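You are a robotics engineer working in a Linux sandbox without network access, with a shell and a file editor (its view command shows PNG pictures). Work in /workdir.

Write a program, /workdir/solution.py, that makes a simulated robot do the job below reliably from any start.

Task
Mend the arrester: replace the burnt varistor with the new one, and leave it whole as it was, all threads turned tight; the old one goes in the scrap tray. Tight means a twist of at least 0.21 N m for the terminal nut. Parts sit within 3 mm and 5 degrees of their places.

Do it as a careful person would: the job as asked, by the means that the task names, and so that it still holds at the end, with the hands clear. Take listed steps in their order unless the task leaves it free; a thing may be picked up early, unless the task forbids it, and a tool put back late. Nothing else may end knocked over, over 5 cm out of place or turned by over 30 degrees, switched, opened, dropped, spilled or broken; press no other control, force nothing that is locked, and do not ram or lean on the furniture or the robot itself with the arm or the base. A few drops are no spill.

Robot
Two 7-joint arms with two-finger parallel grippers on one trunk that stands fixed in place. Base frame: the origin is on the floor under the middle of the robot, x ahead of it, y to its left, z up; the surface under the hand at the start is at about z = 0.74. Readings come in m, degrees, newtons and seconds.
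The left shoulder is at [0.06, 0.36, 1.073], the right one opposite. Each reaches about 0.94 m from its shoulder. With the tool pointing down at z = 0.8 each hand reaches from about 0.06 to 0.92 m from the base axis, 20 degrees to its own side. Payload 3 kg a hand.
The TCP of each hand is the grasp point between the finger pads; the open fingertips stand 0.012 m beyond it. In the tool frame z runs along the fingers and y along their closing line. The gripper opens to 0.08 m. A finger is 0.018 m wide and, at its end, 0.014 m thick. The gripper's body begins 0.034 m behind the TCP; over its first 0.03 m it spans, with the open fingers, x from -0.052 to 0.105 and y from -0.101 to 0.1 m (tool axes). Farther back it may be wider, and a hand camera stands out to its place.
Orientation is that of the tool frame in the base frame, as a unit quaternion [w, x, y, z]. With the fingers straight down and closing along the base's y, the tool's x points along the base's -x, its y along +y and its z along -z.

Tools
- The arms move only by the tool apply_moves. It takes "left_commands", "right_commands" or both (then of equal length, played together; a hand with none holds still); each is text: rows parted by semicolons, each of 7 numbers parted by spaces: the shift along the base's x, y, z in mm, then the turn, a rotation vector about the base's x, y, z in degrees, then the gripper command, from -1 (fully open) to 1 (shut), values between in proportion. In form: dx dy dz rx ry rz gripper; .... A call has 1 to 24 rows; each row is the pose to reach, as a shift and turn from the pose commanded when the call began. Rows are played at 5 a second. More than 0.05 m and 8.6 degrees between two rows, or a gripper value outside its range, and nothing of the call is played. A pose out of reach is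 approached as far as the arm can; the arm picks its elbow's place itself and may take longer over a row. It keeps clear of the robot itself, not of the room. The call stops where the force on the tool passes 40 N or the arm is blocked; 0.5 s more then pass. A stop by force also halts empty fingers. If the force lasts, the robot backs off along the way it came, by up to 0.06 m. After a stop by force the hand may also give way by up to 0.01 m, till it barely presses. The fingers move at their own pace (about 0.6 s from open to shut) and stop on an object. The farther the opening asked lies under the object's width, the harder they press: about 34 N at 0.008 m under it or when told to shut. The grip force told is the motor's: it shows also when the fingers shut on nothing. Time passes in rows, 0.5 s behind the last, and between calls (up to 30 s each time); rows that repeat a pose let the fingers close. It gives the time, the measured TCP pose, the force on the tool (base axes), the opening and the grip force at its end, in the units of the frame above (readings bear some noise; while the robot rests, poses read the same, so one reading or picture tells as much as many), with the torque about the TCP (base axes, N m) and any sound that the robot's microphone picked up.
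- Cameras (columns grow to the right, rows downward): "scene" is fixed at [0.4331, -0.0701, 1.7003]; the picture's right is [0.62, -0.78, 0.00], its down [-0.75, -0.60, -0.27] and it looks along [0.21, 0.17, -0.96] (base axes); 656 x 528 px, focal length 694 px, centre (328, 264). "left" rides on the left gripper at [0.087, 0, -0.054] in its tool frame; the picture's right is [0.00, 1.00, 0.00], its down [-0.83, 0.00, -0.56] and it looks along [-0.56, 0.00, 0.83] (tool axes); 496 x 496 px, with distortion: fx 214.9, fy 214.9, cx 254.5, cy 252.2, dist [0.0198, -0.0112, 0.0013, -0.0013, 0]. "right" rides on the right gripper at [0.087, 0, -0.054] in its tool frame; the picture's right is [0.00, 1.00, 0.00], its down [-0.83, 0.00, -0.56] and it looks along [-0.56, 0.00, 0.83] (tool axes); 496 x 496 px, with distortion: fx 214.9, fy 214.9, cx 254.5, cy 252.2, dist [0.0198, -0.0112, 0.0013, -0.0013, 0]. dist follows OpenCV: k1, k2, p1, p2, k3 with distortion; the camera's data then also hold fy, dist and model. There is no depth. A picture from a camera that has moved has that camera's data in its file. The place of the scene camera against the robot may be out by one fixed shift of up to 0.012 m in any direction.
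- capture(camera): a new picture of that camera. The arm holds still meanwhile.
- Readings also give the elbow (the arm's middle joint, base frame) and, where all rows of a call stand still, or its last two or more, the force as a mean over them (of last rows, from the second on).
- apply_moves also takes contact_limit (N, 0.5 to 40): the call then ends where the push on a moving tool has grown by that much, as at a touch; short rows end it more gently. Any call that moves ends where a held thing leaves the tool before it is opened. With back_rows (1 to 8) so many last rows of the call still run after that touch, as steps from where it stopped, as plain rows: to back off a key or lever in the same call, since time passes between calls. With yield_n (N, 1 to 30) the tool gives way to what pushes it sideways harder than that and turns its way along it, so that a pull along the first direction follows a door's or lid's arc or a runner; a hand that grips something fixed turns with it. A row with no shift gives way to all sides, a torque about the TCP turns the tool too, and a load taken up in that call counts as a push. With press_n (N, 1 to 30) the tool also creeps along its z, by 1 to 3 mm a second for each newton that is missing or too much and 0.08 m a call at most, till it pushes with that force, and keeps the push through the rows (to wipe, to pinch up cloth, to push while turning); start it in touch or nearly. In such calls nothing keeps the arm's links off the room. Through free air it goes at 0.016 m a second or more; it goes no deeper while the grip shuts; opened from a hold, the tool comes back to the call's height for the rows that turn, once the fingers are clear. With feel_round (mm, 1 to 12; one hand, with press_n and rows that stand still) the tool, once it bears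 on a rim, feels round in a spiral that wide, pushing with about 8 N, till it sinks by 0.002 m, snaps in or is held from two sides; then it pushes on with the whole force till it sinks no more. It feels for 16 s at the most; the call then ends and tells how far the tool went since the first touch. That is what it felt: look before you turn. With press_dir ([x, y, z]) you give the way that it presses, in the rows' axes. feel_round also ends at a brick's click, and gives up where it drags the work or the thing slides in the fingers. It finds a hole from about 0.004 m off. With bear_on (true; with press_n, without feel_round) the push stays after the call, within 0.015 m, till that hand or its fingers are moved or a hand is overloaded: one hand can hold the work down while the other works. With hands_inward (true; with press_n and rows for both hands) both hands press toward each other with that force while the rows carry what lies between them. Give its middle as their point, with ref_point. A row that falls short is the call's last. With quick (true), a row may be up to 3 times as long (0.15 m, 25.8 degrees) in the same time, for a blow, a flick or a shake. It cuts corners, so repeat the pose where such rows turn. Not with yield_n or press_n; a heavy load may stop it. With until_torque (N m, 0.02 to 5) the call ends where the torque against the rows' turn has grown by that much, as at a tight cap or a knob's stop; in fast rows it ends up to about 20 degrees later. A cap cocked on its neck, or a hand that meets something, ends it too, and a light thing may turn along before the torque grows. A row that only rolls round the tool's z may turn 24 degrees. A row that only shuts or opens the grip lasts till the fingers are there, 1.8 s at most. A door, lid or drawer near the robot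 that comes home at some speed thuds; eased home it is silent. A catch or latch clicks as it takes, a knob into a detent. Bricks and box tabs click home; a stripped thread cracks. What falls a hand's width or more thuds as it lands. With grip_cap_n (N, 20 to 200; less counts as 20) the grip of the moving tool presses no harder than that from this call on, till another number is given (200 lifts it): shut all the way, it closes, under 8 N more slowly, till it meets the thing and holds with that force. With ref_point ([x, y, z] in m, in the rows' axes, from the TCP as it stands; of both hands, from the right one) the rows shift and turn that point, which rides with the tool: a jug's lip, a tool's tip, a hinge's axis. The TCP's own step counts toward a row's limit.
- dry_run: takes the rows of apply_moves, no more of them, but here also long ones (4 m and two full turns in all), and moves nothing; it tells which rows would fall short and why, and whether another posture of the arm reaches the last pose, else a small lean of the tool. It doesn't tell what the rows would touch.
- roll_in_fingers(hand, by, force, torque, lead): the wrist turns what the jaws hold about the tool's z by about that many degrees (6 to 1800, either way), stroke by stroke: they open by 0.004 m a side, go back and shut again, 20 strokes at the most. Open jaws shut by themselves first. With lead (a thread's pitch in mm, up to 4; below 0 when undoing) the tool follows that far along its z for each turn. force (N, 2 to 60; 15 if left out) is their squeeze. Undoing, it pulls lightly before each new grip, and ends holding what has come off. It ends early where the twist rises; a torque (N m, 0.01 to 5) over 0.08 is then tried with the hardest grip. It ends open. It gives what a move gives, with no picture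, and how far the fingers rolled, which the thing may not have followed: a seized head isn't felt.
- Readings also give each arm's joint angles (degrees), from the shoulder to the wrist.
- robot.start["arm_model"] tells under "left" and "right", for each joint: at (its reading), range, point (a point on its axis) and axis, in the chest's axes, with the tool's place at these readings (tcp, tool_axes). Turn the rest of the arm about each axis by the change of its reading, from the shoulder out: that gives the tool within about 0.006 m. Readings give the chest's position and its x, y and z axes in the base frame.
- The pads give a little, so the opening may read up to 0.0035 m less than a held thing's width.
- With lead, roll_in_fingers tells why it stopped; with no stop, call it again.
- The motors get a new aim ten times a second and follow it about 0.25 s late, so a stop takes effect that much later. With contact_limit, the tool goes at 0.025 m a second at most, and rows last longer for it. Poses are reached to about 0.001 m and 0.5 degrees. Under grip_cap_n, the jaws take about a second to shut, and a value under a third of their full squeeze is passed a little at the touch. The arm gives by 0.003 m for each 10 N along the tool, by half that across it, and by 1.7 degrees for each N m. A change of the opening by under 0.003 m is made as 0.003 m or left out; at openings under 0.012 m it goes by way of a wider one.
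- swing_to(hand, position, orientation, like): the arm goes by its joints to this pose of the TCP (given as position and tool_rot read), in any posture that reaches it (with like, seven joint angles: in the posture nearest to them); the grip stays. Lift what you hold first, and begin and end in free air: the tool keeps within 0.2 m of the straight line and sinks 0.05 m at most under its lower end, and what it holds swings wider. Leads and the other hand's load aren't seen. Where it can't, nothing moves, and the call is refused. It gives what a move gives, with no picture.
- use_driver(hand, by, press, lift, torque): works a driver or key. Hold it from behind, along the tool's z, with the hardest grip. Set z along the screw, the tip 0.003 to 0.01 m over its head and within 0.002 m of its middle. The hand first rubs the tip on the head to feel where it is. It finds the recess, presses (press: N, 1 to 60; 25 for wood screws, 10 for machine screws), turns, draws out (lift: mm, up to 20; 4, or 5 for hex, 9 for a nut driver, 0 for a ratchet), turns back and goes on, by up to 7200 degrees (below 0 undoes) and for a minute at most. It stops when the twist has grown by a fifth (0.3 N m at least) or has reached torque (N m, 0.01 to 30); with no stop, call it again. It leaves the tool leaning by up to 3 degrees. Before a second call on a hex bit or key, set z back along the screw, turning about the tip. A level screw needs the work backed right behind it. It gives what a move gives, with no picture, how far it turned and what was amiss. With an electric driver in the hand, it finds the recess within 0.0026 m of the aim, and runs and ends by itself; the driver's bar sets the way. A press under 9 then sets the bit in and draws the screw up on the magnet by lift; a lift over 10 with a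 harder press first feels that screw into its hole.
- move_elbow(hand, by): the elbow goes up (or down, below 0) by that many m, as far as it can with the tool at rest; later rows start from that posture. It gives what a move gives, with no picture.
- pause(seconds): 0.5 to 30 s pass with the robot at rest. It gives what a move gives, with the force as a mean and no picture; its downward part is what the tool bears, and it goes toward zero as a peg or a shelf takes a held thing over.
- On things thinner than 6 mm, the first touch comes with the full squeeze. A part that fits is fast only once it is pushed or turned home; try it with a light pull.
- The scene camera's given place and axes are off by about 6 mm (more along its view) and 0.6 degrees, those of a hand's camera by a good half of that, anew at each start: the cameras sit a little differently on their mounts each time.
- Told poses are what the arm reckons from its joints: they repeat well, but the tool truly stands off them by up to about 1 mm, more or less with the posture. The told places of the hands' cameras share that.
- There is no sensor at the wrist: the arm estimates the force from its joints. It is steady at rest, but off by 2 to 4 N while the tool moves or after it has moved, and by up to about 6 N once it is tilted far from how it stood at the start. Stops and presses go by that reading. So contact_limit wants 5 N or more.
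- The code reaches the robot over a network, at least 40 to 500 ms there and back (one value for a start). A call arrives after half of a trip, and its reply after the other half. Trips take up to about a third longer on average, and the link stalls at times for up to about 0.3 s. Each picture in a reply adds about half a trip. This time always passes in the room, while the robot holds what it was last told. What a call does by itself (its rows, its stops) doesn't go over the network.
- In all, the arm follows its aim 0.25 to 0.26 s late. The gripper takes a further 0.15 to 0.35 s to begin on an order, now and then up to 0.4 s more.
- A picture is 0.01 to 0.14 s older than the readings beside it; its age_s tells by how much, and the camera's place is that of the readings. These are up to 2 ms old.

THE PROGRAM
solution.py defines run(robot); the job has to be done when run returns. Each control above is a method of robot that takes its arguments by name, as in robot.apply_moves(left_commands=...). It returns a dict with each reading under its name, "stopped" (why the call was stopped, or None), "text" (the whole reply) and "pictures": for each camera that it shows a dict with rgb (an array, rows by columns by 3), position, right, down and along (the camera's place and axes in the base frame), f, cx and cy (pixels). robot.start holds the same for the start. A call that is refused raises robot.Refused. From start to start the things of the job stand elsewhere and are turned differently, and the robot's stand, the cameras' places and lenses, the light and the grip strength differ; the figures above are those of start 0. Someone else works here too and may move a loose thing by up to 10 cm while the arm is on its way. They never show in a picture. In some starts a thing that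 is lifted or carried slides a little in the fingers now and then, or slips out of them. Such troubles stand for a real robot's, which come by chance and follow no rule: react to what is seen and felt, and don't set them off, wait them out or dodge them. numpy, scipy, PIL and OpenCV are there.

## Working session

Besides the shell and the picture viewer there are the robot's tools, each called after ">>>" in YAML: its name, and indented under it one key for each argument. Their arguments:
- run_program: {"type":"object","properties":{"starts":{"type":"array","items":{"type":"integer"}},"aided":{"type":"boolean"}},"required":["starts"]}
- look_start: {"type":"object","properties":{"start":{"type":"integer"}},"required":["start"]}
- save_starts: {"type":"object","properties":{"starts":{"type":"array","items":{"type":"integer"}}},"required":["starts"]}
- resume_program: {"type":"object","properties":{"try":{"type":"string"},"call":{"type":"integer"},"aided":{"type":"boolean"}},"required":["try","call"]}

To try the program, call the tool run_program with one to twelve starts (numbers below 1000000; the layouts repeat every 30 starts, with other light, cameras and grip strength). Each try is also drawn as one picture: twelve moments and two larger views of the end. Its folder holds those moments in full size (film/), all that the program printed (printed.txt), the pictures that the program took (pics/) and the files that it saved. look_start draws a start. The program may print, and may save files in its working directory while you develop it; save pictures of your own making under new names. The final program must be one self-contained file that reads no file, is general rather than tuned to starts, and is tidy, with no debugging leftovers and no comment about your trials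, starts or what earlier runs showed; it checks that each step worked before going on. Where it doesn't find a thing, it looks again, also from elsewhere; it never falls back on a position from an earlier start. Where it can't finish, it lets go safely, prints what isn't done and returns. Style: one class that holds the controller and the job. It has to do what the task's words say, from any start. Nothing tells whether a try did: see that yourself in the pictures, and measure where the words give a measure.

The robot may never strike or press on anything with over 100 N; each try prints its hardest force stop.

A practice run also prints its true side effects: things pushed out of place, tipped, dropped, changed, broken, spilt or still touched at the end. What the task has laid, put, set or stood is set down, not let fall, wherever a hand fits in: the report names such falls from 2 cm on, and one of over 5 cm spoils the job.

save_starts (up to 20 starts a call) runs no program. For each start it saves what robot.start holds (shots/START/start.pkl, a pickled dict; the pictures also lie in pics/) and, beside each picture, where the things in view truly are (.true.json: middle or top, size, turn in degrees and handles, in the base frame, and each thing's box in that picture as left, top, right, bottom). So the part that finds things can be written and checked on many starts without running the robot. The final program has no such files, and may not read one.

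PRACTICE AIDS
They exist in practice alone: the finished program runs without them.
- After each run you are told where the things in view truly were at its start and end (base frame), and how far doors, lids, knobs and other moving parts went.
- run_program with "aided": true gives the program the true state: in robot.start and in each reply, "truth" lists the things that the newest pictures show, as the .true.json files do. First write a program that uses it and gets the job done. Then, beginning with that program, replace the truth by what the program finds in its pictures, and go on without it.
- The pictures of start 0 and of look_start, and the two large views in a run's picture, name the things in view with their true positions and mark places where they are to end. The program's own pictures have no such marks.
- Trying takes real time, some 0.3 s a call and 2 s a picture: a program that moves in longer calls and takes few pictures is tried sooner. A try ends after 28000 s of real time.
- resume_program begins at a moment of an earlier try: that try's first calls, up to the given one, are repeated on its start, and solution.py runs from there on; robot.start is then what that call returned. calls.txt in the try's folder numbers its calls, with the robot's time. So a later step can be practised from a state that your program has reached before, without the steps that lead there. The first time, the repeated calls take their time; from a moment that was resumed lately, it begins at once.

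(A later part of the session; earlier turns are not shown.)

```bash
cd /workdir && cat dev.py && cat mk.sh lg.sh sm.sh && ./lg.sh 029 95 | tail -n 150 | cut -c1-190
```

```text
import pickle, traceback, time
np.set_printoptions(precision=2, suppress=True, linewidth=200)
DROPS, CHANCE, WHICH = 0, 0.0, ''
CHECK = WHICH == 'check'
_print = print
def print(*a):
    with open('log.txt', 'a') as f: _print(*a, file=f)
    if a and isinstance(a[0], str) and a[0].startswith(('Giving', 'The arr', 'While', '!')): _print(*a)
_match = match; FITS = []
def match(*a, **k):
    f = _match(*a, **k); FITS.append(f); return f
MM = np.array([1000,1000,1000,1,1,1])
class Spy:
    def __init__(s, r): s.r = r; s.start = r.start; s.Refused = r.Refused; s.n = 0
    def apply_moves(s, **k): s.n += 1; return s.r.apply_moves(**k)
    def dry_run(s, **k): s.n += 1; s.dry = s.r.dry_run(**k); return s.dry
    def capture(s, **k): s.n += 1; s.shot = s.r.capture(**k); return s.shot
class Dev(Mender):
    def __init__(s, r):
        s.k = 0; s.truth = []; s.drops = 0; super().__init__(Spy(r)); s.rng = np.random.default_rng(int(time.time()*1000) % 100000); s.rel = None
    def say(s, *a): print(f'[{s.robot.n} {s.state["t"]:.0f}s]', *a)
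    def play(s, arm, rows, goal, **o):
        try: return super().play(arm, rows, goal, **o)
        finally:
            st = s.state
            if st['stopped'] or 'press_n' in o: s.say('  play', o, (s.measured(arm, goal[3])*MM).round(1), 'F', st[arm.side+'_contact_force'], 'gap', s.gap(arm), (st['stopped'] or '')[:200].replace('the force on the tool changed by as much as was asked','touch').replace("the commanded pose now lies on the row's line, as far along as the tool got",'line'))
            s.trace(arm)
            snd = [l for l in st['text'].split('\n') if any(w in l for w in ('sound', 'thud', 'click', 'crack', 'hear'))]
            if snd: s.say('  SOUND', snd)
    def trace(s, arm):
        T = [t for t in s.state.get('truth') or [] if 'centre' in t]; p = s.measured(arm, 0); A = tool_axes(p)
        if not arm.held: s.rel = None; return
        key = arm.held.name.split()[-1]; c = [t for t in T if key in t['name'] and 'dome' not in t['name'] and np.linalg.norm(np.array(t['centre'])-p[:3]) < (.06 if key == 'housing' else .025) and ('burnt' in t['name']) == ('burnt' in arm.held.name)]
        if c:
            t = min(c, key=lambda t: np.linalg.norm(np.array(t['centre'])-p[:3])); rel = (np.array(t['centre'])-p[:3])@A*1000
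            if s.rel is not None and np.abs(rel-s.rel).max() > 3: s.say('  SLID', arm.held.name, s.rel.round(1), '->', rel.round(1), 'tilt', t['tilt'], 'at', (p*MM).round(0)); s.rel = rel
            if s.rel is None: s.rel = rel
    def glide(s, arm, goal, *a):
        try: super().glide(arm, goal, *a)
        except LookupError as e:
            if 'did not get' in str(e): s.say('  GLIDE', (goal*MM).round(1), 'miss', ((s.measured(arm, goal[3])-goal)*MM).round(1), s.state[arm.side+'_joint angles'])
            raise
    def travel(s, arm, goal):
        part = arm.held
        if part and s.drops < DROPS and WHICH in part.name and part.tilt == 0 and s.rng.random() < CHANCE and np.linalg.norm(goal[:2]-arm.aim[:2]) > .05:
            s.drops += 1; far = max(goal, arm.aim, key=lambda p: np.linalg.norm(p[:2]-s.axis)); u = s.rng.uniform(0, .4)
            xy = far[:2]*(1-u) + s.axis*u; t = s.rng.choice([-1, 1])*s.rng.uniform(35, 50)
            pose = np.r_[xy, .84, arm.aim[3], t, 0]; pose[2] = s.clear_height(arm, [pose]); super().travel(arm, pose)
            s.say('DROP', part.name, (pose*MM).round(0)); s.set_gap(arm, .08); s.play(arm, np.zeros((2, 6)), arm.aim); s.move(arm, arm.aim+[0,0,.06,0,0,0]); s.set_gap(arm, 0)
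        super().travel(arm, goal)
    def look(s, arm):
        v = super().look(arm); s.truth = s.robot.shot.get('truth', []); s.k += 1
        d = {k: x for k, x in vars(v).items() if k not in ('rgb', 'keys')}
        pickle.dump(dict(view=d, raw=s.robot.shot['pictures'][arm.side]['rgb'], truth=s.truth, pose=s.measured(arm, arm.aim[3]), gap=s.gap(arm), side=arm.side, n=s.robot.n,
                         me={k: x for k, x in vars(s).items() if k in ('parts', 'axis', 'plate', 'tray', 'arms', 'blocked_spots', 'failed_grips', 'first_survey')}, room=np.float16(s.room), mat=np.float16(s.mat)), open(f'look_{s.k:03d}.pkl', 'wb'))
        return v
    def true(s, part, c):
        key = part.name.split()[-1]
        T = [t for t in s.truth if 'centre' in t and key in t['name'] and 'dome' not in t['name'] and ('burnt' in t['name']) == ('burnt' in part.name)]
        if not T: return 'no truth'
        t = min(T, key=lambda t: np.linalg.norm(np.array(t['centre'])-c))
        return f"err {((c-t['centre'])*1000).round(1)} tilt {t.get('tilt')} yaw {t['yaw']:.0f}"
    def lean(s, axes): return f'{np.degrees(np.arccos(np.clip(axes[2,2],-1,1))):.0f}/{heading(axes[:,2]):.0f}'
    def examine(s, arm, part, *a):
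        FITS.clear()
        try: return super().examine(arm, part, *a)
        finally:
            best = sorted(FITS, key=lambda f: -f.merit); other = [f for f in best if abs(f.axes[:,2] @ best[0].axes[:,2] if part.reversible else (1+f.axes[:,2] @ best[0].axes[:,2])/2) < .9][:1]
            s.say(f'examine#{s.k}', arm.side, part.name, (middle(part)*1000).round(1), [(s.lean(f.axes), round(float(f.score), 2), round(f.merit)) for f in best[:1]+other], s.true(part, middle(part)))
    def measure(s, view, part):
        FITS.clear(); ok = super().measure(view, part)
        s.say(f'measure#{s.k}', part.name, ok, (middle(part)*1000).round(1), s.lean(part.axes), 'score', round(max(f.score for f in FITS), 2), s.true(part, middle(part))); return ok
    def height_on_rod(s, part):
        FITS.clear(); h = super().height_on_rod(part)
        s.say(f'on rod#{s.k}', part.name, None if h is None else round(h*1000, 1), 'score', round(max(f.score for f in FITS), 2), s.true(part, np.r_[s.axis, part.seat+part.height/2])); return h
    def felt_on_rod(s, part):
        r = super().felt_on_rod(part); s.say('felt on rod', part.name, r); return r
    def sighting(s, views, part, *a, **k):
        r = super().sighting(views, part, *a, **k)
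        if len(views) == 3 or part.place == 'tray': s.say(f'sighting#{s.k}', part.name, r[0].round(3), round(r[1], 2), s.true(part, np.r_[r[0], .75]))
        return r
    def sight_tray(s, views):
        ok = super().sight_tray(views); T = [t for t in s.truth if t['name'] == 'scrap tray' and 'centre' in t]
        if not ok or not T or np.linalg.norm(s.tray.centre-T[0]['centre'][:2]) > .008: s.say(f'tray#{s.k}', ok, ok and s.tray.centre.round(3).tolist(), T and T[0]['centre'])
        return ok
    def best_grip(s, arm, part):
        pose, tilt = super().best_grip(arm, part)
        s.say('grip', (pose*MM).round(0), 'then', round(tilt), 'room', (s.clearances(arm, [pose], part.width+OPENING, part)[0, 1:].min()*1000).round(0)); return pose, tilt
    def resting_pose(s, arm, xy):
        pose = super().resting_pose(arm, xy)
        s.say('rest at', (pose*MM).round(0), 'room', (s.clearances(arm, [pose], arm.held.width+OPENING, arm.held)[0, 1:].min()*1000).round(0)); return pose
    def grasp(s, arm, part):
        try: super().grasp(arm, part)
        finally:
            if not (part is s.nut and arm.aim[2] > .87): s.say('grasp', arm.side, part.name, (arm.aim*MM).round(1), 'gap', s.gap(arm), 'N', s.state[arm.side+'_gripper_force'])
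    def set_down(s, arm, xy, place):
        part = arm.held; super().set_down(arm, xy, place)
        if CHECK and place == 'table': s.locate(part)
    def twist(s, arm):
        t = super().twist(arm); s.say('twist', round(t, 3), s.true(s.nut, np.r_[s.axis, .876]) if not s.truth else [x['yaw'] for x in s.state.get('truth', []) if x['name'] == 'terminal nut']); return t
    def start_thread(s, arm):
        s.say('start thread', [x['yaw'] for x in s.state.get('truth', []) if x['name'] == 'terminal nut']); return super().start_thread(arm)
    def bring(s, part, goal):
        if WHICH.startswith('lay') and goal == 'arrester' and part.reversible and s.drops < DROPS:
            s.drops += 1
            try: s.lay(part)
            except LookupError as e: s.say('LAY failed', e)
        return super().bring(part, goal)
    def grips(s, arm, part):
        poses, turns, drawbacks = super().grips(arm, part)
        if WHICH.startswith('lay') and part.reversible and not part.scrap and part.axes[2, 2] > .99: drawbacks = drawbacks - .3*(drawbacks == .85)
        return poses, turns, drawbacks
    def lay(s, part):
        arm = s.main; rng = s.rng; xy = middle(part)[:2]; far = np.linalg.norm(s.axis-arm.shoulder[:2]) >.69 and part is s.spare
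        lying = not far
        y0 = s.yaws(arm, xy); t0, t1 = (-35., 55.) if lying else (-35., -35.)
        keep = s.grips; s.grips = lambda arm, part: (np.array([grip_pose(part, y, t0, t0-t1) for y in y0]), np.full(len(y0), t1-t0), np.zeros(len(y0)))
        try: s.pick_up(arm, part)
        finally: del s.grips
        for _ in range(6000):
            xy = s.axis + rng.uniform(-.2, .2, 2); yaw = rng.choice(s.yaws(arm, xy)); axes = tool_axes([0, 0, 0, yaw, t1, 0])
            pose = np.r_[xy - axes[:2] @ middle(part), TABLE - (surface(part) @ axes[2]).min(), yaw, t1, 0]
            d = np.linalg.norm(xy-arm.shoulder[:2]); posts = s.posts()
            gap = min(outside(s.plate, xy), outside(s.tray, xy), (np.linalg.norm(posts[:, :2]-xy, axis=1)-posts[:, 2]).min())
            if not (.79 < d < .85 and gap > .02 and not s.reaches(s.arms[1], xy) if far else .017 < gap < .026): continue
            if s.clearances(arm, [pose], part.width+.014)[0, 1:].min() > .002 and s.feasible(arm, pose): break
        else: raise LookupError('no place')
        s.say('LAY', part.name, 'far' if far else 'tight', 'lying' if lying else 'upright', (pose*MM).round(0))
        s.hover(arm, pose, pose[2]+.019); s.feel_to(arm, pose[2]-.006, .008); s.release(arm, 'lost', TABLE)
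    def carry(s, part, goal):
        s.say('== carry', part.name, part.place, '->', goal); return super().carry(part, goal)
def revive(robot, run, k):
    d = pickle.load(open(f'/workdir/runs/{run}/look_{k:03d}.pkl', 'rb')); s = object.__new__(Dev); vars(s).update(d['me'])
    s.robot = Spy(robot); s.state = robot.start; s.room = np.float32(d['room']); s.nut, s.housing, s.spare = s.parts[:3]; s.main = s.arms[0]
    s.k = 0; s.truth = []; s.drops = 0; s.rng = np.random.default_rng(1); s.rel = None; s.undone = []
    s.mat = np.float32(d.get('mat', d['room']))
    return s
def run(robot):
    try: Dev(robot).run()
    except Exception: print('!' + traceback.format_exc()[-900:])
#!/bin/bash
# mk.sh final | dev [drops chance which]
cd /workdir; if [ "$1" = final ]; then cp core.py solution.py; else cat core.py dev.py | sed "s/^DROPS, CHANCE, WHICH = .*/DROPS, CHANCE, WHICH = ${2:-0}, ${3:-0}, '$4'/" > solution.py; fi; python -c "import solution"
#!/bin/bash
cat /workdir/runs/$1_start$2/log.txt | sed 's/stopped in row//; s/(left hand)://; s/(right hand)://; s/; the commanded pose is now the measured one/ M/; s/contact_limit/cl/; s/  */ /g; s/axis \[0. 0. 1.\] //' | cut -c1-${3:-170}
#!/bin/bash
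# one-line summaries of a run's logs
for d in /workdir/runs/$1_start*; do python - $d <<'P'
import sys,re
t=open(sys.argv[1]+'/log.txt').read()
tw=[float(x) for x in re.findall(r'twist (-?[\d.]+)',t)]
y0=re.findall(r'start thread \[(-?[\d.]+)',t); y1=re.findall(r'twist \S+ \[(-?[\d.]+)',t)
sc=[float(x) for x in re.findall(r'(?:measure|on rod)#.*score ([\d.]+)',t)]
print(sys.argv[1].split('start')[-1],'cal',re.findall(r"examine#.*?', ([\d.]+),",t)[:1],'twist',[round(a-b,2) for a,b in zip(tw[::2],tw[1::2])],'dyaw',(float(y1[-1])-float(y0[-1]))%360 if y0 and y1 else None,
 'minscore',min(sc or [0]),'feel',t.count('feel_round'),'slid',t.count('SLID'),'rooms',[int(float(x)) for x in re.findall(r'room (-?[\d.]+)',t)],re.findall(r'Trying again: the (.*)\.',t))
P
done
[7 9s] sighting#3 nut [0.7 0.13] 0.95 err [ -1.7 -2.8 -126. ] tilt 0 yaw -90
[18 20s] examine#7 left nut [700.3 129.2 876. ] [('0/0', 0.79, 644)] err [ 0.3 -0.8 0. ] tilt 0 yaw -90
[18 20s] sighting#7 new varistor [0.72 0.24] 0.96 err [ 0.5 -2. -1. ] tilt 0 yaw -155
[18 20s] == carry nut arrester -> table
[24 38s] play {'cl': 7} [699.9 129.1 882.2 75. 0.1 -0.1] F [1.6, -1.9, -1.3] gap 0.0315 3 touch; line
[30 49s] play {'cl': 7} [700. 129.3 883.1 75. -0. -0.2] F [-0.9, -0.8, 0.2] gap 0.0309 3 touch; line
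[36 60s] play {'cl': 7} [700.1 128.9 884.3 75. 0.1 -0.2] F [-1.0, -1.2, -0.3] gap 0.0312 3 touch; line
[42 72s] play {'cl': 7} [700.3 129.2 885.6 75.2 -0.1 -0.1] F [-0.8, 0.1, 0.4] gap 0.0309 3 touch; line
[48 84s] play {'cl': 7} [700.2 129.1 887.4 75.2 0.1 -0.2] F [-0.6, -0.8, 0.6] gap 0.0315 3 touch; line
[54 95s] play {'cl': 7} [699.9 128.5 887.5 75. 0. 0. ] F [0.0, 0.6, 0.6] gap 0.0312 3 touch; line
[60 106s] play {'cl': 7} [700. 128.8 888.7 75. 0.1 -0.1] F [-0.8, -1.5, 0.4] gap 0.0312 3 touch; line
[67 118s] rest at [640. 250. 754. -65. 0. 0.] room 26.0
[71 129s] play {'cl': 7} [640.2 250.1 753.7 -64.7 0. 0. ] F [0.5, 0.4, 1.1] gap 0.0309 13 touch; line
[74 132s] measure#8 nut True [640.1 250.8 749. ] 0/-177 score 0.86 err [0.1 0.8 0. ] tilt 0 yaw -149
[74 132s] == carry housing arrester -> table
[80 142s] grasp left housing [700.5 129.2 858. -64.9 0. 0. ] gap 0.0468 N 31.8
[81 145s] rest at [570. 90. 834. 15. 0. 0.] room 54.0
[85 154s] play {'cl': 7} [570.7 90.4 833.7 14.9 -0.2 0.3] F [0.8, -0.5, -1.0] gap 0.0471 13 touch; line
[88 156s] measure#9 housing True [569.8 90.2 791.5] 0/-101 score 0.88 err [-0.2 -0.8 0.5] tilt 0 yaw -10
[90 158s] == carry varistor arrester -> table
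[94 164s] grasp left varistor [700. 129.2 854. 15. 0. -0.1] gap 0.0296 N 31.7
[95 166s] rest at [800. 270. 756. 15. 0. 0.] room 37.0
[99 174s] play {'cl': 7} [800.7 270.3 755.8 15.3 -0.2 -0. ] F [0.4, -0.7, 0.0] gap 0.0296 13 touch; line
[102 176s] measure#11 varistor True [799. 270. 751.] 0/-116 score 0.87 err [-0. -1. 0.] tilt 0 yaw -89
[102 176s] == carry burnt varistor arrester -> tray
[108 187s] grasp left burnt varistor [700.3 129. 843.5 15.1 -0. 0.1] gap 0.0291 N 31.8
[109 189s] rest at [653. -89. 771. 45. 0. 0.] room 8.0
[111 192s] play {} [658.3 -67.7 924.7 42.5 -0.2 0.3] F [1.0, 0.3, 1.0] gap 0.0 7 the held thing left the tool M
[111 192s] SOUND ['heard: thud, thud']
Trying again: the burnt varistor slipped out of the fingers.
[118 201s] sighting#14 burnt varistor [ 0.67 -0.06] 0.51 err [ 9.3 -4.3 -4. ] tilt 180 yaw 50
[122 205s] grip [727. 234. 759. -70. -35. 0.] then 55 room 12.0
[127 214s] measure#16 new varistor True [724.7 240. 751. ] 0/0 score 0.82 err [-0.3 0. 0. ] tilt 0 yaw -155
[130 218s] measure#17 new varistor True [724.6 240.1 751. ] 0/0 score 0.71 err [-0.4 0.1 0. ] tilt 0 yaw -155
[131 220s] grasp left new varistor [726.3 236.4 759. -69.9 -35. 0. ] gap 0.0294 N 31.4
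[133 221s] LAY new varistor tight lying [ 516. 62. 751. -150. 55. 0.]
[140 241s] play {'cl': 7} [ 516.8 62.7 754.6 -149.9 55.2 0.1] F [0.5, 0.2, -1.7] gap 0.0294 21 touch; line
[141 242s] play {'cl': 7} [ 516.6 62.4 754.6 -149.9 55.2 0.1] F [0.2, 0.2, 0.0] gap 0.0294 3 touch; line
[152 258s] sighting#20 new varistor [0.53 0.07] 0.98 err [ 2.8 -0.5 -5. ] tilt 90 yaw 120
[160 266s] examine#24 left new varistor [523.5 74.3 753.8] [('90/31', 0.89, 105), ('89/132', 0.48, 6)] err [-0.5 -0.7 -1.2] tilt 90 yaw 120
[160 266s] == carry new varistor astray -> arrester
[162 268s] grip [ 517. 70. 758. -149. 55. 0.] then -35 room 10.0
[168 282s] grasp left new varistor [ 516.6 70.3 757.8 -149.2 55. 0.1] gap 0.0291 N 31.7
[170 283s] rest at [537. 273. 759. -49. -35. 0.] room 58.0
[173 292s] SLID new varistor [ 2.1 -0.7 8.5] -> [ 2.1 -0.1 12.2] tilt 29 at [537. 274. 874. -49. -0. -0.]
[176 298s] play {'cl': 7} [538.1 273. 763.2 -49.2 -34.6 -0.1] F [-0.3, 0.7, 0.5] gap 0.0291 10 touch; line
[177 299s] play {'cl': 7} [538. 273. 763.2 -49.2 -34.6 -0.1] F [-0.4, 0.5, 1.0] gap 0.0291 3 touch; line
[193 315s] examine#28 left new varistor [542.1 268.6 750.2] [('1/84', 0.84, 215), ('82/51', 0.41, -21)] err [ 0.1 -0.4 -0.8] tilt 0 yaw -103
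[193 315s] == carry new varistor table -> arrester
[194 317s] grip [542. 269. 768. -56. 0. 0.] then 0 room 43.0
[197 320s] measure#29 new varistor True [541.5 270.2 751. ] 0/0 score 0.76 err [-0.5 1.2 0. ] tilt 0 yaw -103
[200 325s] measure#30 new varistor True [541.5 270.2 751. ] 0/0 score 0.72 err [-0.5 1.2 0. ] tilt 0 yaw -103
[201 327s] grasp left new varistor [541.7 270.3 767.5 -55.6 -0. -0.1] gap 0.0291 N 32.1
[203 330s] play {} [541.7 270.2 896.3 -55.5 0.1 0.1] F [0.1, -0.4, -0.7] gap 0.0 9 the held thing left the tool M
[203 330s] SOUND ['heard: thud']
Trying again: the new varistor slipped out of the fingers.
[210 338s] tray#33 True [0.66, -0.077] [0.652, -0.079, 0.757]
[210 338s] sighting#33 new varistor [0.63 0.2 ] 0.97 err [ 0.6 0.9 -5. ] tilt 90 yaw -127
[224 353s] examine#37 left new varistor [629.9 203. 754. ] [('89/142', 0.8, 152), ('85/43', 0.4, -23)] err [-0.1 0. -1. ] tilt 90 yaw -127
[224 353s] == carry new varistor astray -> arrester
[226 355s] grip [624. 208. 758. -38. -35. 0.] then 54 room -2.0
[232 366s] play {'cl': 7} [624.1 207.4 770.7 -38.1 -34.7 0. ] F [0.7, -0.1, 2.8] gap 0.0489 12 touch; line
[233 367s] play {'cl': 7} [624.2 207.3 770.4 -38.1 -34.7 0. ] F [0.1, -0.4, 0.8] gap 0.0489 4 touch; line
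Trying again: the fingers met something over the new varistor.
[243 379s] sighting#40 new varistor [0.63 0.2 ] 0.97 err [-0.3 -0.5 -5. ] tilt 90 yaw -127
[255 393s] examine#44 left new varistor [629.9 203. 754. ] [('89/142', 0.81, 152), ('6/103', 0.42, -15)] err [-0.1 -0. -1. ] tilt 90 yaw -127
[255 393s] == carry new varistor astray -> arrester
[257 396s] grip [624. 208. 758. -38. -35. 0.] then 54 room -2.0
[263 406s] play {'cl': 7} [623.8 207.4 770.5 -38. -35. 0.5] F [0.9, -0.4, 2.1] gap 0.0489 12 touch; line
[264 408s] play {'cl': 7} [623.8 207.3 770.3 -38. -35. 0.5] F [1.5, -0.6, 2.0] gap 0.0489 4 touch; line
Trying again: the fingers met something over the new varistor.
[274 420s] sighting#47 new varistor [0.63 0.2 ] 0.97 err [ 0.5 0. -5. ] tilt 90 yaw -127
[288 434s] examine#51 left new varistor [629.9 203. 754.2] [('88/143', 0.79, 149), ('84/43', 0.39, -26)] err [-0.1 0. -0.8] tilt 90 yaw -127
[288 434s] == carry new varistor astray -> arrester
[290 437s] grip [626. 206. 758. -37. -35. 0.] then -35 room 0.0
[296 448s] play {'cl': 7} [626. 205.9 766.8 -37.4 -34.8 -0.2] F [1.0, -0.3, 1.1] gap 0.0489 18 touch; line
[297 450s] play {'cl': 7} [626.6 205.4 765.5 -37.7 -34.9 0.2] F [0.2, 0.1, 0.9] gap 0.0489 4 touch; line
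Trying again: the fingers met something over the new varistor.
[307 462s] sighting#54 new varistor [0.63 0.2 ] 0.96 err [-0.3 -0.2 -5. ] tilt 90 yaw -127
[319 476s] examine#58 left new varistor [629.8 203. 754.1] [('89/143', 0.81, 152), ('85/44', 0.41, -14)] err [-0.2 -0. -0.9] tilt 90 yaw -127
[319 476s] == carry new varistor astray -> arrester
[321 479s] grip [623. 208. 758. -37. -35. 0.] then 54 room -3.0
[327 489s] play {'cl': 7} [623.5 207.1 770.4 -37.1 -35.2 0.2] F [0.2, -0.6, 0.3] gap 0.0489 12 touch; line
[328 491s] play {'cl': 7} [623.9 207.8 769.7 -37.2 -35.3 0.3] F [0.8, 0.5, -0.3] gap 0.0489 3 touch; line
Trying again: the fingers met something over the new varistor.
[338 502s] sighting#61 new varistor [0.63 0.2 ] 0.96 err [-0.3 -0.5 -5. ] tilt 90 yaw -127
[350 517s] examine#65 left new varistor [630. 203. 754.3] [('89/142', 0.82, 155), ('5/100', 0.42, -17)] err [ 0. -0. -0.7] tilt 90 yaw -127
[350 517s] == carry new varistor astray -> arrester
[352 519s] grip [626. 206. 758. -38. -20. 0.] then -20 room -6.0
[359 533s] grasp left new varistor [626.1 206.1 758. -37.6 -20. -0. ] gap 0.0294 N 31.8
[363 534s] rest at [535. 311. 759. -8. -20. 0.] room 66.0
[369 546s] play {'cl': 7} [535.2 310.8 758.6 -7.4 -20.1 -0.1] F [0.2, -0.1, 0.0] gap 0.0294 13 touch; line
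[385 562s] examine#69 left new varistor [540. 307.7 754.4] [('90/-7', 0.88, 169), ('10/15', 0.36, -47)] err [-0. -0.3 -0.6] tilt 90 yaw -98
[385 562s] == carry new varistor astray -> arrester
[388 564s] grip [ 535. 308. 754. -187. 0. 0.] then 0 room 41.0
[391 571s] grasp left new varistor [ 535.2 308.4 754.4 -187.2 -0.1 0. ] gap 0.0289 N 32.3
[402 572s] rest at [ 535. -91. 755. -167. 0. 0.] room 23.0
[406 585s] play {'cl': 7} [ 535.9 -91.4 754.5 -167.1 0.2 0.1] F [0.2, -0.2, 1.0] gap 0.0289 13 touch; line
[421 600s] examine#73 left new varistor [540. -89.8 753.6] [('91/13', 0.78, 150), ('84/103', 0.41, -21)] err [-0. -0.8 -1.4] tilt 90 yaw -77
[421 600s] == carry new varistor astray -> arrester
[423 603s] grip [ 532. -92. 757. -167. 55. 0.] then -34 room 44.0
[428 613s] grasp left new varistor [ 532.2 -91.6 757.5 -166.9 54.9 0. ] gap 0.0291 N 31.9
[430 614s] rest at [536. 380. 759. 3. -34. 0.] room 39.0
[431 616s] play {} [ 516.3 -95.3 820. -167.3 54.9 -0.4] F [1.2, 0.2, -0.5] gap 0.0 4 the held thing left the tool M
Trying again: the new varistor slipped out of the fingers.
[432 618s] SOUND ['heard: thud']
[440 630s] sighting#76 new varistor [ 0.66 -0.33] 0.72 err [ -39.1 -460. -33. ] tilt 0 yaw -90
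[453 649s] examine#80 right new varistor [ 660.9 -331. 751. ] [('90/97', 0.23, -43), ('90/124', 0.21, -54)] err [ -39.1 -460. -32. ] tilt 0 yaw -90
Trying again: the new varistor was not where it seemed to be.
[460 662s] sighting#83 new varistor [ 0.6 -0.3] 0.67 err [-102.8 -434.3 -33. ] tilt 0 yaw -90
[473 684s] examine#87 right new varistor [ 597.2 -305.3 751. ] [('90/79', 0.29, -30), ('90/52', 0.27, -45)] err [-102.8 -434.3 -32. ] tilt 0 yaw -90
Trying again: the new varistor was not where it seemed to be.
[480 697s] sighting#90 new varistor [ 0.69 -0.3 ] 0.55 err [ -10.9 -432.9 -33. ] tilt 0 yaw -90
[490 713s] examine#94 right new varistor [ 689.1 -303.9 751. ] [('90/87', 0.34, -21), ('90/19', 0.28, -37)] err [ -10.9 -432.9 -32. ] tilt 0 yaw -90
Trying again: the new varistor was not where it seemed to be.
[497 725s] sighting#97 new varistor [ 0.74 -0.26] 0.52 err [ 43.8 -385.8 -33. ] tilt 0 yaw -90
[511 747s] examine#101 right new varistor [ 743.8 -256.8 751. ] [('90/21', 0.24, -43), ('90/101', 0.11, -62)] err [ 43.8 -385.8 -32. ] tilt 0 yaw -90
Trying again: the new varistor was not where it seemed to be.
[519 760s] sighting#104 new varistor [0.6 0.05] 0.0 err [-101.2 -80.2 -33. ] tilt 0 yaw -90
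[525 768s] sighting#107 new varistor [ 0.57 -0.19] 0.21 err [-130. -321.5 -33. ] tilt 0 yaw -90
[531 778s] sighting#110 new varistor [0.48 0.45] 0.14 err [-318.2 175.7 -1. ] tilt 0 yaw -89
Giving up: the new varistor is nowhere to be seen. Not done: fit the new varistor, close the arrester, tighten the nut.
```

```bash
cd /workdir && ./lg.sh 029 104 | grep -v 'play {.cl' | cut -c1-190 | head -70; grep -h 'tray#' runs/02[5-9]*/log.txt | head -30
```

```text
[7 10s] sighting#3 nut [0.49 0.18] 0.94 err [ -5.4 -0.4 -126. ] tilt 0 yaw -90
[18 25s] examine#7 left nut [500.4 179. 876. ] [('0/0', 0.7, 480)] err [ 0.4 -1. 0. ] tilt 0 yaw -90
[18 25s] sighting#7 new varistor [0.4 0.12] 0.99 err [-4. -0.5 -1. ] tilt 0 yaw -7
[18 25s] == carry nut arrester -> table
[67 133s] rest at [460. 310. 754. -87. 0. 0.] room 44.0
[74 148s] measure#8 nut True [460.7 309.4 749. ] 0/-172 score 0.92 err [ 0.7 -0.6 0. ] tilt 0 yaw -169
[74 148s] == carry housing arrester -> table
[80 160s] grasp left housing [500.6 179. 858. -87.5 0. 0. ] gap 0.047 N 32.3
[81 162s] play {} [500.4 179.2 928.6 -87.6 0.1 0.1] F [-0.3, -0.6, -0.1] gap 0.0078 5 the held thing left the tool M
Trying again: the housing slipped out of the fingers.
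[84 165s] on rod#9 housing -0.4 score 0.7 err [ 0.4 -1. 0.5] tilt 0 yaw -90
[84 165s] == carry housing arrester -> table
[88 173s] grasp left housing [500.4 179. 857.6 -87.5 0. 0. ] gap 0.047 N 32.1
[89 176s] rest at [640. -20. 834. 3. 0. 0.] room 71.0
[96 189s] measure#10 housing True [640.1 -20.5 791.5] 0/136 score 0.89 err [ 0.1 -0.5 0.5] tilt 0 yaw 0
[100 195s] == carry varistor arrester -> table
[104 203s] grasp left varistor [500.4 179.1 854. 2.6 0.1 0. ] gap 0.03 N 31.7
[105 204s] rest at [ 550. 310. 756. -137. 0. 0.] room 29.0
[112 219s] measure#12 varistor True [550.2 309.8 751. ] 0/17 score 0.73 err [ 1.2 -0.2 0. ] tilt 0 yaw 130
[112 219s] == carry burnt varistor arrester -> tray
[117 230s] grasp left burnt varistor [ 500.3 178.9 843.5 -137.2 0. -0. ] gap 0.0289 N 32.3
[118 232s] rest at [ 507. -45. 771. -127. 0. 0.] room 8.0
[122 236s] tray#13 True [0.496, -0.052] [0.51, -0.044, 0.757]
[122 236s] rest at [ 496. -52. 771. -127. 0. 0.] room 8.0
[128 246s] sighting#14 burnt varistor [ 0.49 -0.06] 0.96 err [-4.7 -6.8 -4. ] tilt 0 yaw -80
[130 248s] grip [401. 118. 759. 3. -35. 0.] then 55 room 28.0
[134 255s] measure#15 new varistor True [398.2 116.8 751. ] 0/0 score 0.67 err [-2.8 -1.2 0. ] tilt 0 yaw -7
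[137 260s] measure#16 new varistor True [398.4 116.9 751. ] 0/0 score 0.6 err [-2.6 -1.1 0. ] tilt 0 yaw -7
[138 263s] grasp left new varistor [402.3 117. 759. 2.7 -35. -0. ] gap 0.0292 N 32.1
[141 265s] LAY failed no place
[141 265s] == carry new varistor hand -> arrester
[255 265s] rest at [ 327. 12. 751. -107. 55. 0.] room 22.0
[278 338s] examine#20 left new varistor [325.5 18.6 754.9] [('89/73', 0.85, 190), ('20/38', 0.36, -49)] err [-0.5 -0.4 -0.1] tilt 90 yaw -16
[278 338s] == carry new varistor astray -> arrester
[280 341s] grip [ 323. 11. 759. -107. 55. 0.] then -35 room 26.0
[284 354s] grasp left new varistor [ 323.4 11.1 758.7 -107. 55. -0. ] gap 0.0292 N 32.6
[286 355s] rest at [326. 71. 759. -7. -35. 0.] room 85.0
[308 388s] examine#24 left new varistor [329.9 70.5 750.5] [('1/14', 0.79, 191), ('79/24', 0.31, -61)] err [-0.1 -0.5 -0.5] tilt 0 yaw -3
[308 388s] == carry new varistor table -> arrester
[309 391s] grip [ 330. 71. 768. -172. 0. 0.] then 0 room 54.0
[312 394s] measure#25 new varistor True [330.9 70.1 751. ] 0/0 score 0.65 err [ 0.9 -0.9 0. ] tilt 0 yaw -3
[315 399s] measure#26 new varistor True [330.7 70.3 751. ] 0/0 score 0.64 err [ 0.7 -0.7 0. ] tilt 0 yaw -3
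[316 402s] grasp left new varistor [ 331. 70.1 767.5 -172.1 -0. 0.1] gap 0.0289 N 32.0
[325 419s] on rod#27 new varistor -0.1 score 0.69 err [ 0.4 -1. 0. ] tilt 0 yaw -3
[325 419s] == carry varistor table -> arrester
[326 421s] grip [ 550. 310. 768. -132. 0. 0.] then 0 room 32.0
[330 426s] measure#28 varistor True [550.6 310. 751. ] 0/17 score 0.77 err [ 1.6 -0. 0. ] tilt 0 yaw 130
[332 430s] measure#29 varistor True [550.7 310. 751. ] 0/17 score 0.74 err [ 1.7 -0. 0. ] tilt 0 yaw 130
[333 433s] grasp left varistor [ 550.4 310. 767.5 -132.1 -0. -0.1] gap 0.0289 N 32.3
[341 448s] on rod#30 varistor -0.5 score 0.63 err [ 0.4 -1. 0. ] tilt 0 yaw 130
[341 448s] == carry housing table -> arrester
[342 450s] grip [ 640. -20. 834. -112. 0. 0.] then 0 room 51.0
[346 455s] measure#31 housing True [640.8 -20.8 791.5] 0/136 score 0.75 err [ 0.8 -0.8 0.5] tilt 0 yaw 0
[349 460s] measure#32 housing True [640.7 -20.9 791.5] 0/136 score 0.75 err [ 0.7 -0.9 0.5] tilt 0 yaw 0
[350 463s] grasp left housing [ 640.5 -20.8 834. -112.2 -0.1 0. ] gap 0.047 N 31.9
[352 466s] play {} [ 640.1 -20.9 913.8 -112.2 0.1 0.5] F [-1.1, -0.4, 0.8] gap 0.0292 5 the held thing left the tool M
Trying again: the housing slipped out of the fingers.
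[359 476s] sighting#35 housing [ 0.71 -0.07] 0.94 err [ 5. -3.2 -23. ] tilt 90 yaw 57
[373 501s] examine#39 right housing [709.3 -64.3 773. ] [('90/-33', 0.66, 217), ('90/160', 0.33, -117)] err [ 1.3 -1.3 0. ] tilt 90 yaw 57
[373 501s] == carry housing astray -> arrester
Trying again: the left arm has no posture for this.
[383 525s] sighting#42 housing [ 0.71 -0.06] 0.93 err [ -0.3 -1. -23. ] tilt 90 yaw 57
[394 540s] examine#46 left housing [708.7 -64.6 772.3] [('90/-33', 0.57, 141), ('89/161', 0.26, -205)] err [ 0.7 -1.6 -0.7] tilt 90 yaw 57
[394 540s] == carry housing astray -> arrester
Trying again: the left arm has no posture for this.
[403 560s] sighting#49 housing [ 0.71 -0.06] 0.94 err [ 1.1 -0.7 -23. ] tilt 90 yaw 57
[414 573s] examine#53 left housing [709.4 -64.9 772.5] [('89/-33', 0.53, 91), ('85/160', 0.26, -206)] err [ 1.4 -1.9 -0.5] tilt 90 yaw 57
[414 573s] == carry housing astray -> arrester
Trying again: the left arm has no posture for this.
[423 596s] sighting#56 housing [ 0.71 -0.06] 0.94 err [ 2.1 -1.1 -23. ] tilt 90 yaw 57
[112 196s] tray#12 True [0.535, -0.236] [0.547, -0.223, 0.757]
[113 226s] tray#12 False False [0.699, -0.037, 0.757]
[7 10s] tray#3 True [0.56, -0.213] [0.565, -0.225, 0.757]
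[114 203s] tray#12 True [0.556, -0.233] [0.565, -0.225, 0.757]
[114 189s] tray#12 True [0.664, -0.098] [0.651, -0.088, 0.757]
[7 10s] tray#3 True [0.431, -0.162] [0.423, -0.168, 0.757]
[114 213s] tray#12 True [0.409, -0.172] [0.423, -0.168, 0.757]
[114 189s] tray#12 False False [0.679, -0.126, 0.757]
[262 395s] tray#45 True [0.685, -0.125] []
[364 584s] tray#66 True [0.559, -0.216] [0.547, -0.223, 0.757]
[127 236s] tray#13 True [0.715, -0.027] [0.699, -0.038, 0.757]
[116 212s] tray#12 True [0.556, -0.232] [0.565, -0.225, 0.757]
[112 208s] tray#12 True [0.663, -0.1] [0.651, -0.088, 0.757]
[115 215s] tray#12 True [0.611, -0.139] [0.593, -0.141, 0.757]
[114 194s] tray#12 True [0.441, -0.16] [0.423, -0.169, 0.757]
[114 198s] tray#12 True [0.544, -0.095] [0.554, -0.093, 0.757]
[116 218s] tray#12 False False [0.593, -0.141, 0.757]
[141 262s] tray#19 True [0.71, -0.212] [0.708, -0.22, 0.757]
[407 703s] tray#58 False False [0.708, -0.22, 0.757]
[114 194s] tray#12 True [0.713, -0.03] [0.699, -0.037, 0.757]
[113 215s] tray#12 True [0.664, -0.1] [0.651, -0.088, 0.757]
[114 202s] tray#12 True [0.435, -0.162] [0.423, -0.169, 0.757]
[114 213s] tray#12 True [0.52, -0.031] [0.51, -0.043, 0.757]
[7 11s] tray#3 True [0.733, -0.197] [0.723, -0.189, 0.757]
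[140 287s] tray#19 True [0.731, -0.195] [0.723, -0.189, 0.757]
[215 429s] tray#36 True [0.732, -0.198] [0.724, -0.189, 0.757]
[287 548s] tray#51 True [0.731, -0.198] [0.724, -0.189, 0.757]
[122 236s] tray#13 True [0.496, -0.052] [0.51, -0.044, 0.757]
[112 219s] tray#12 True [0.678, 0.004] [0.667, -0.007, 0.757]
[138 234s] tray#19 True [0.716, -0.226] [0.708, -0.22, 0.757]
```

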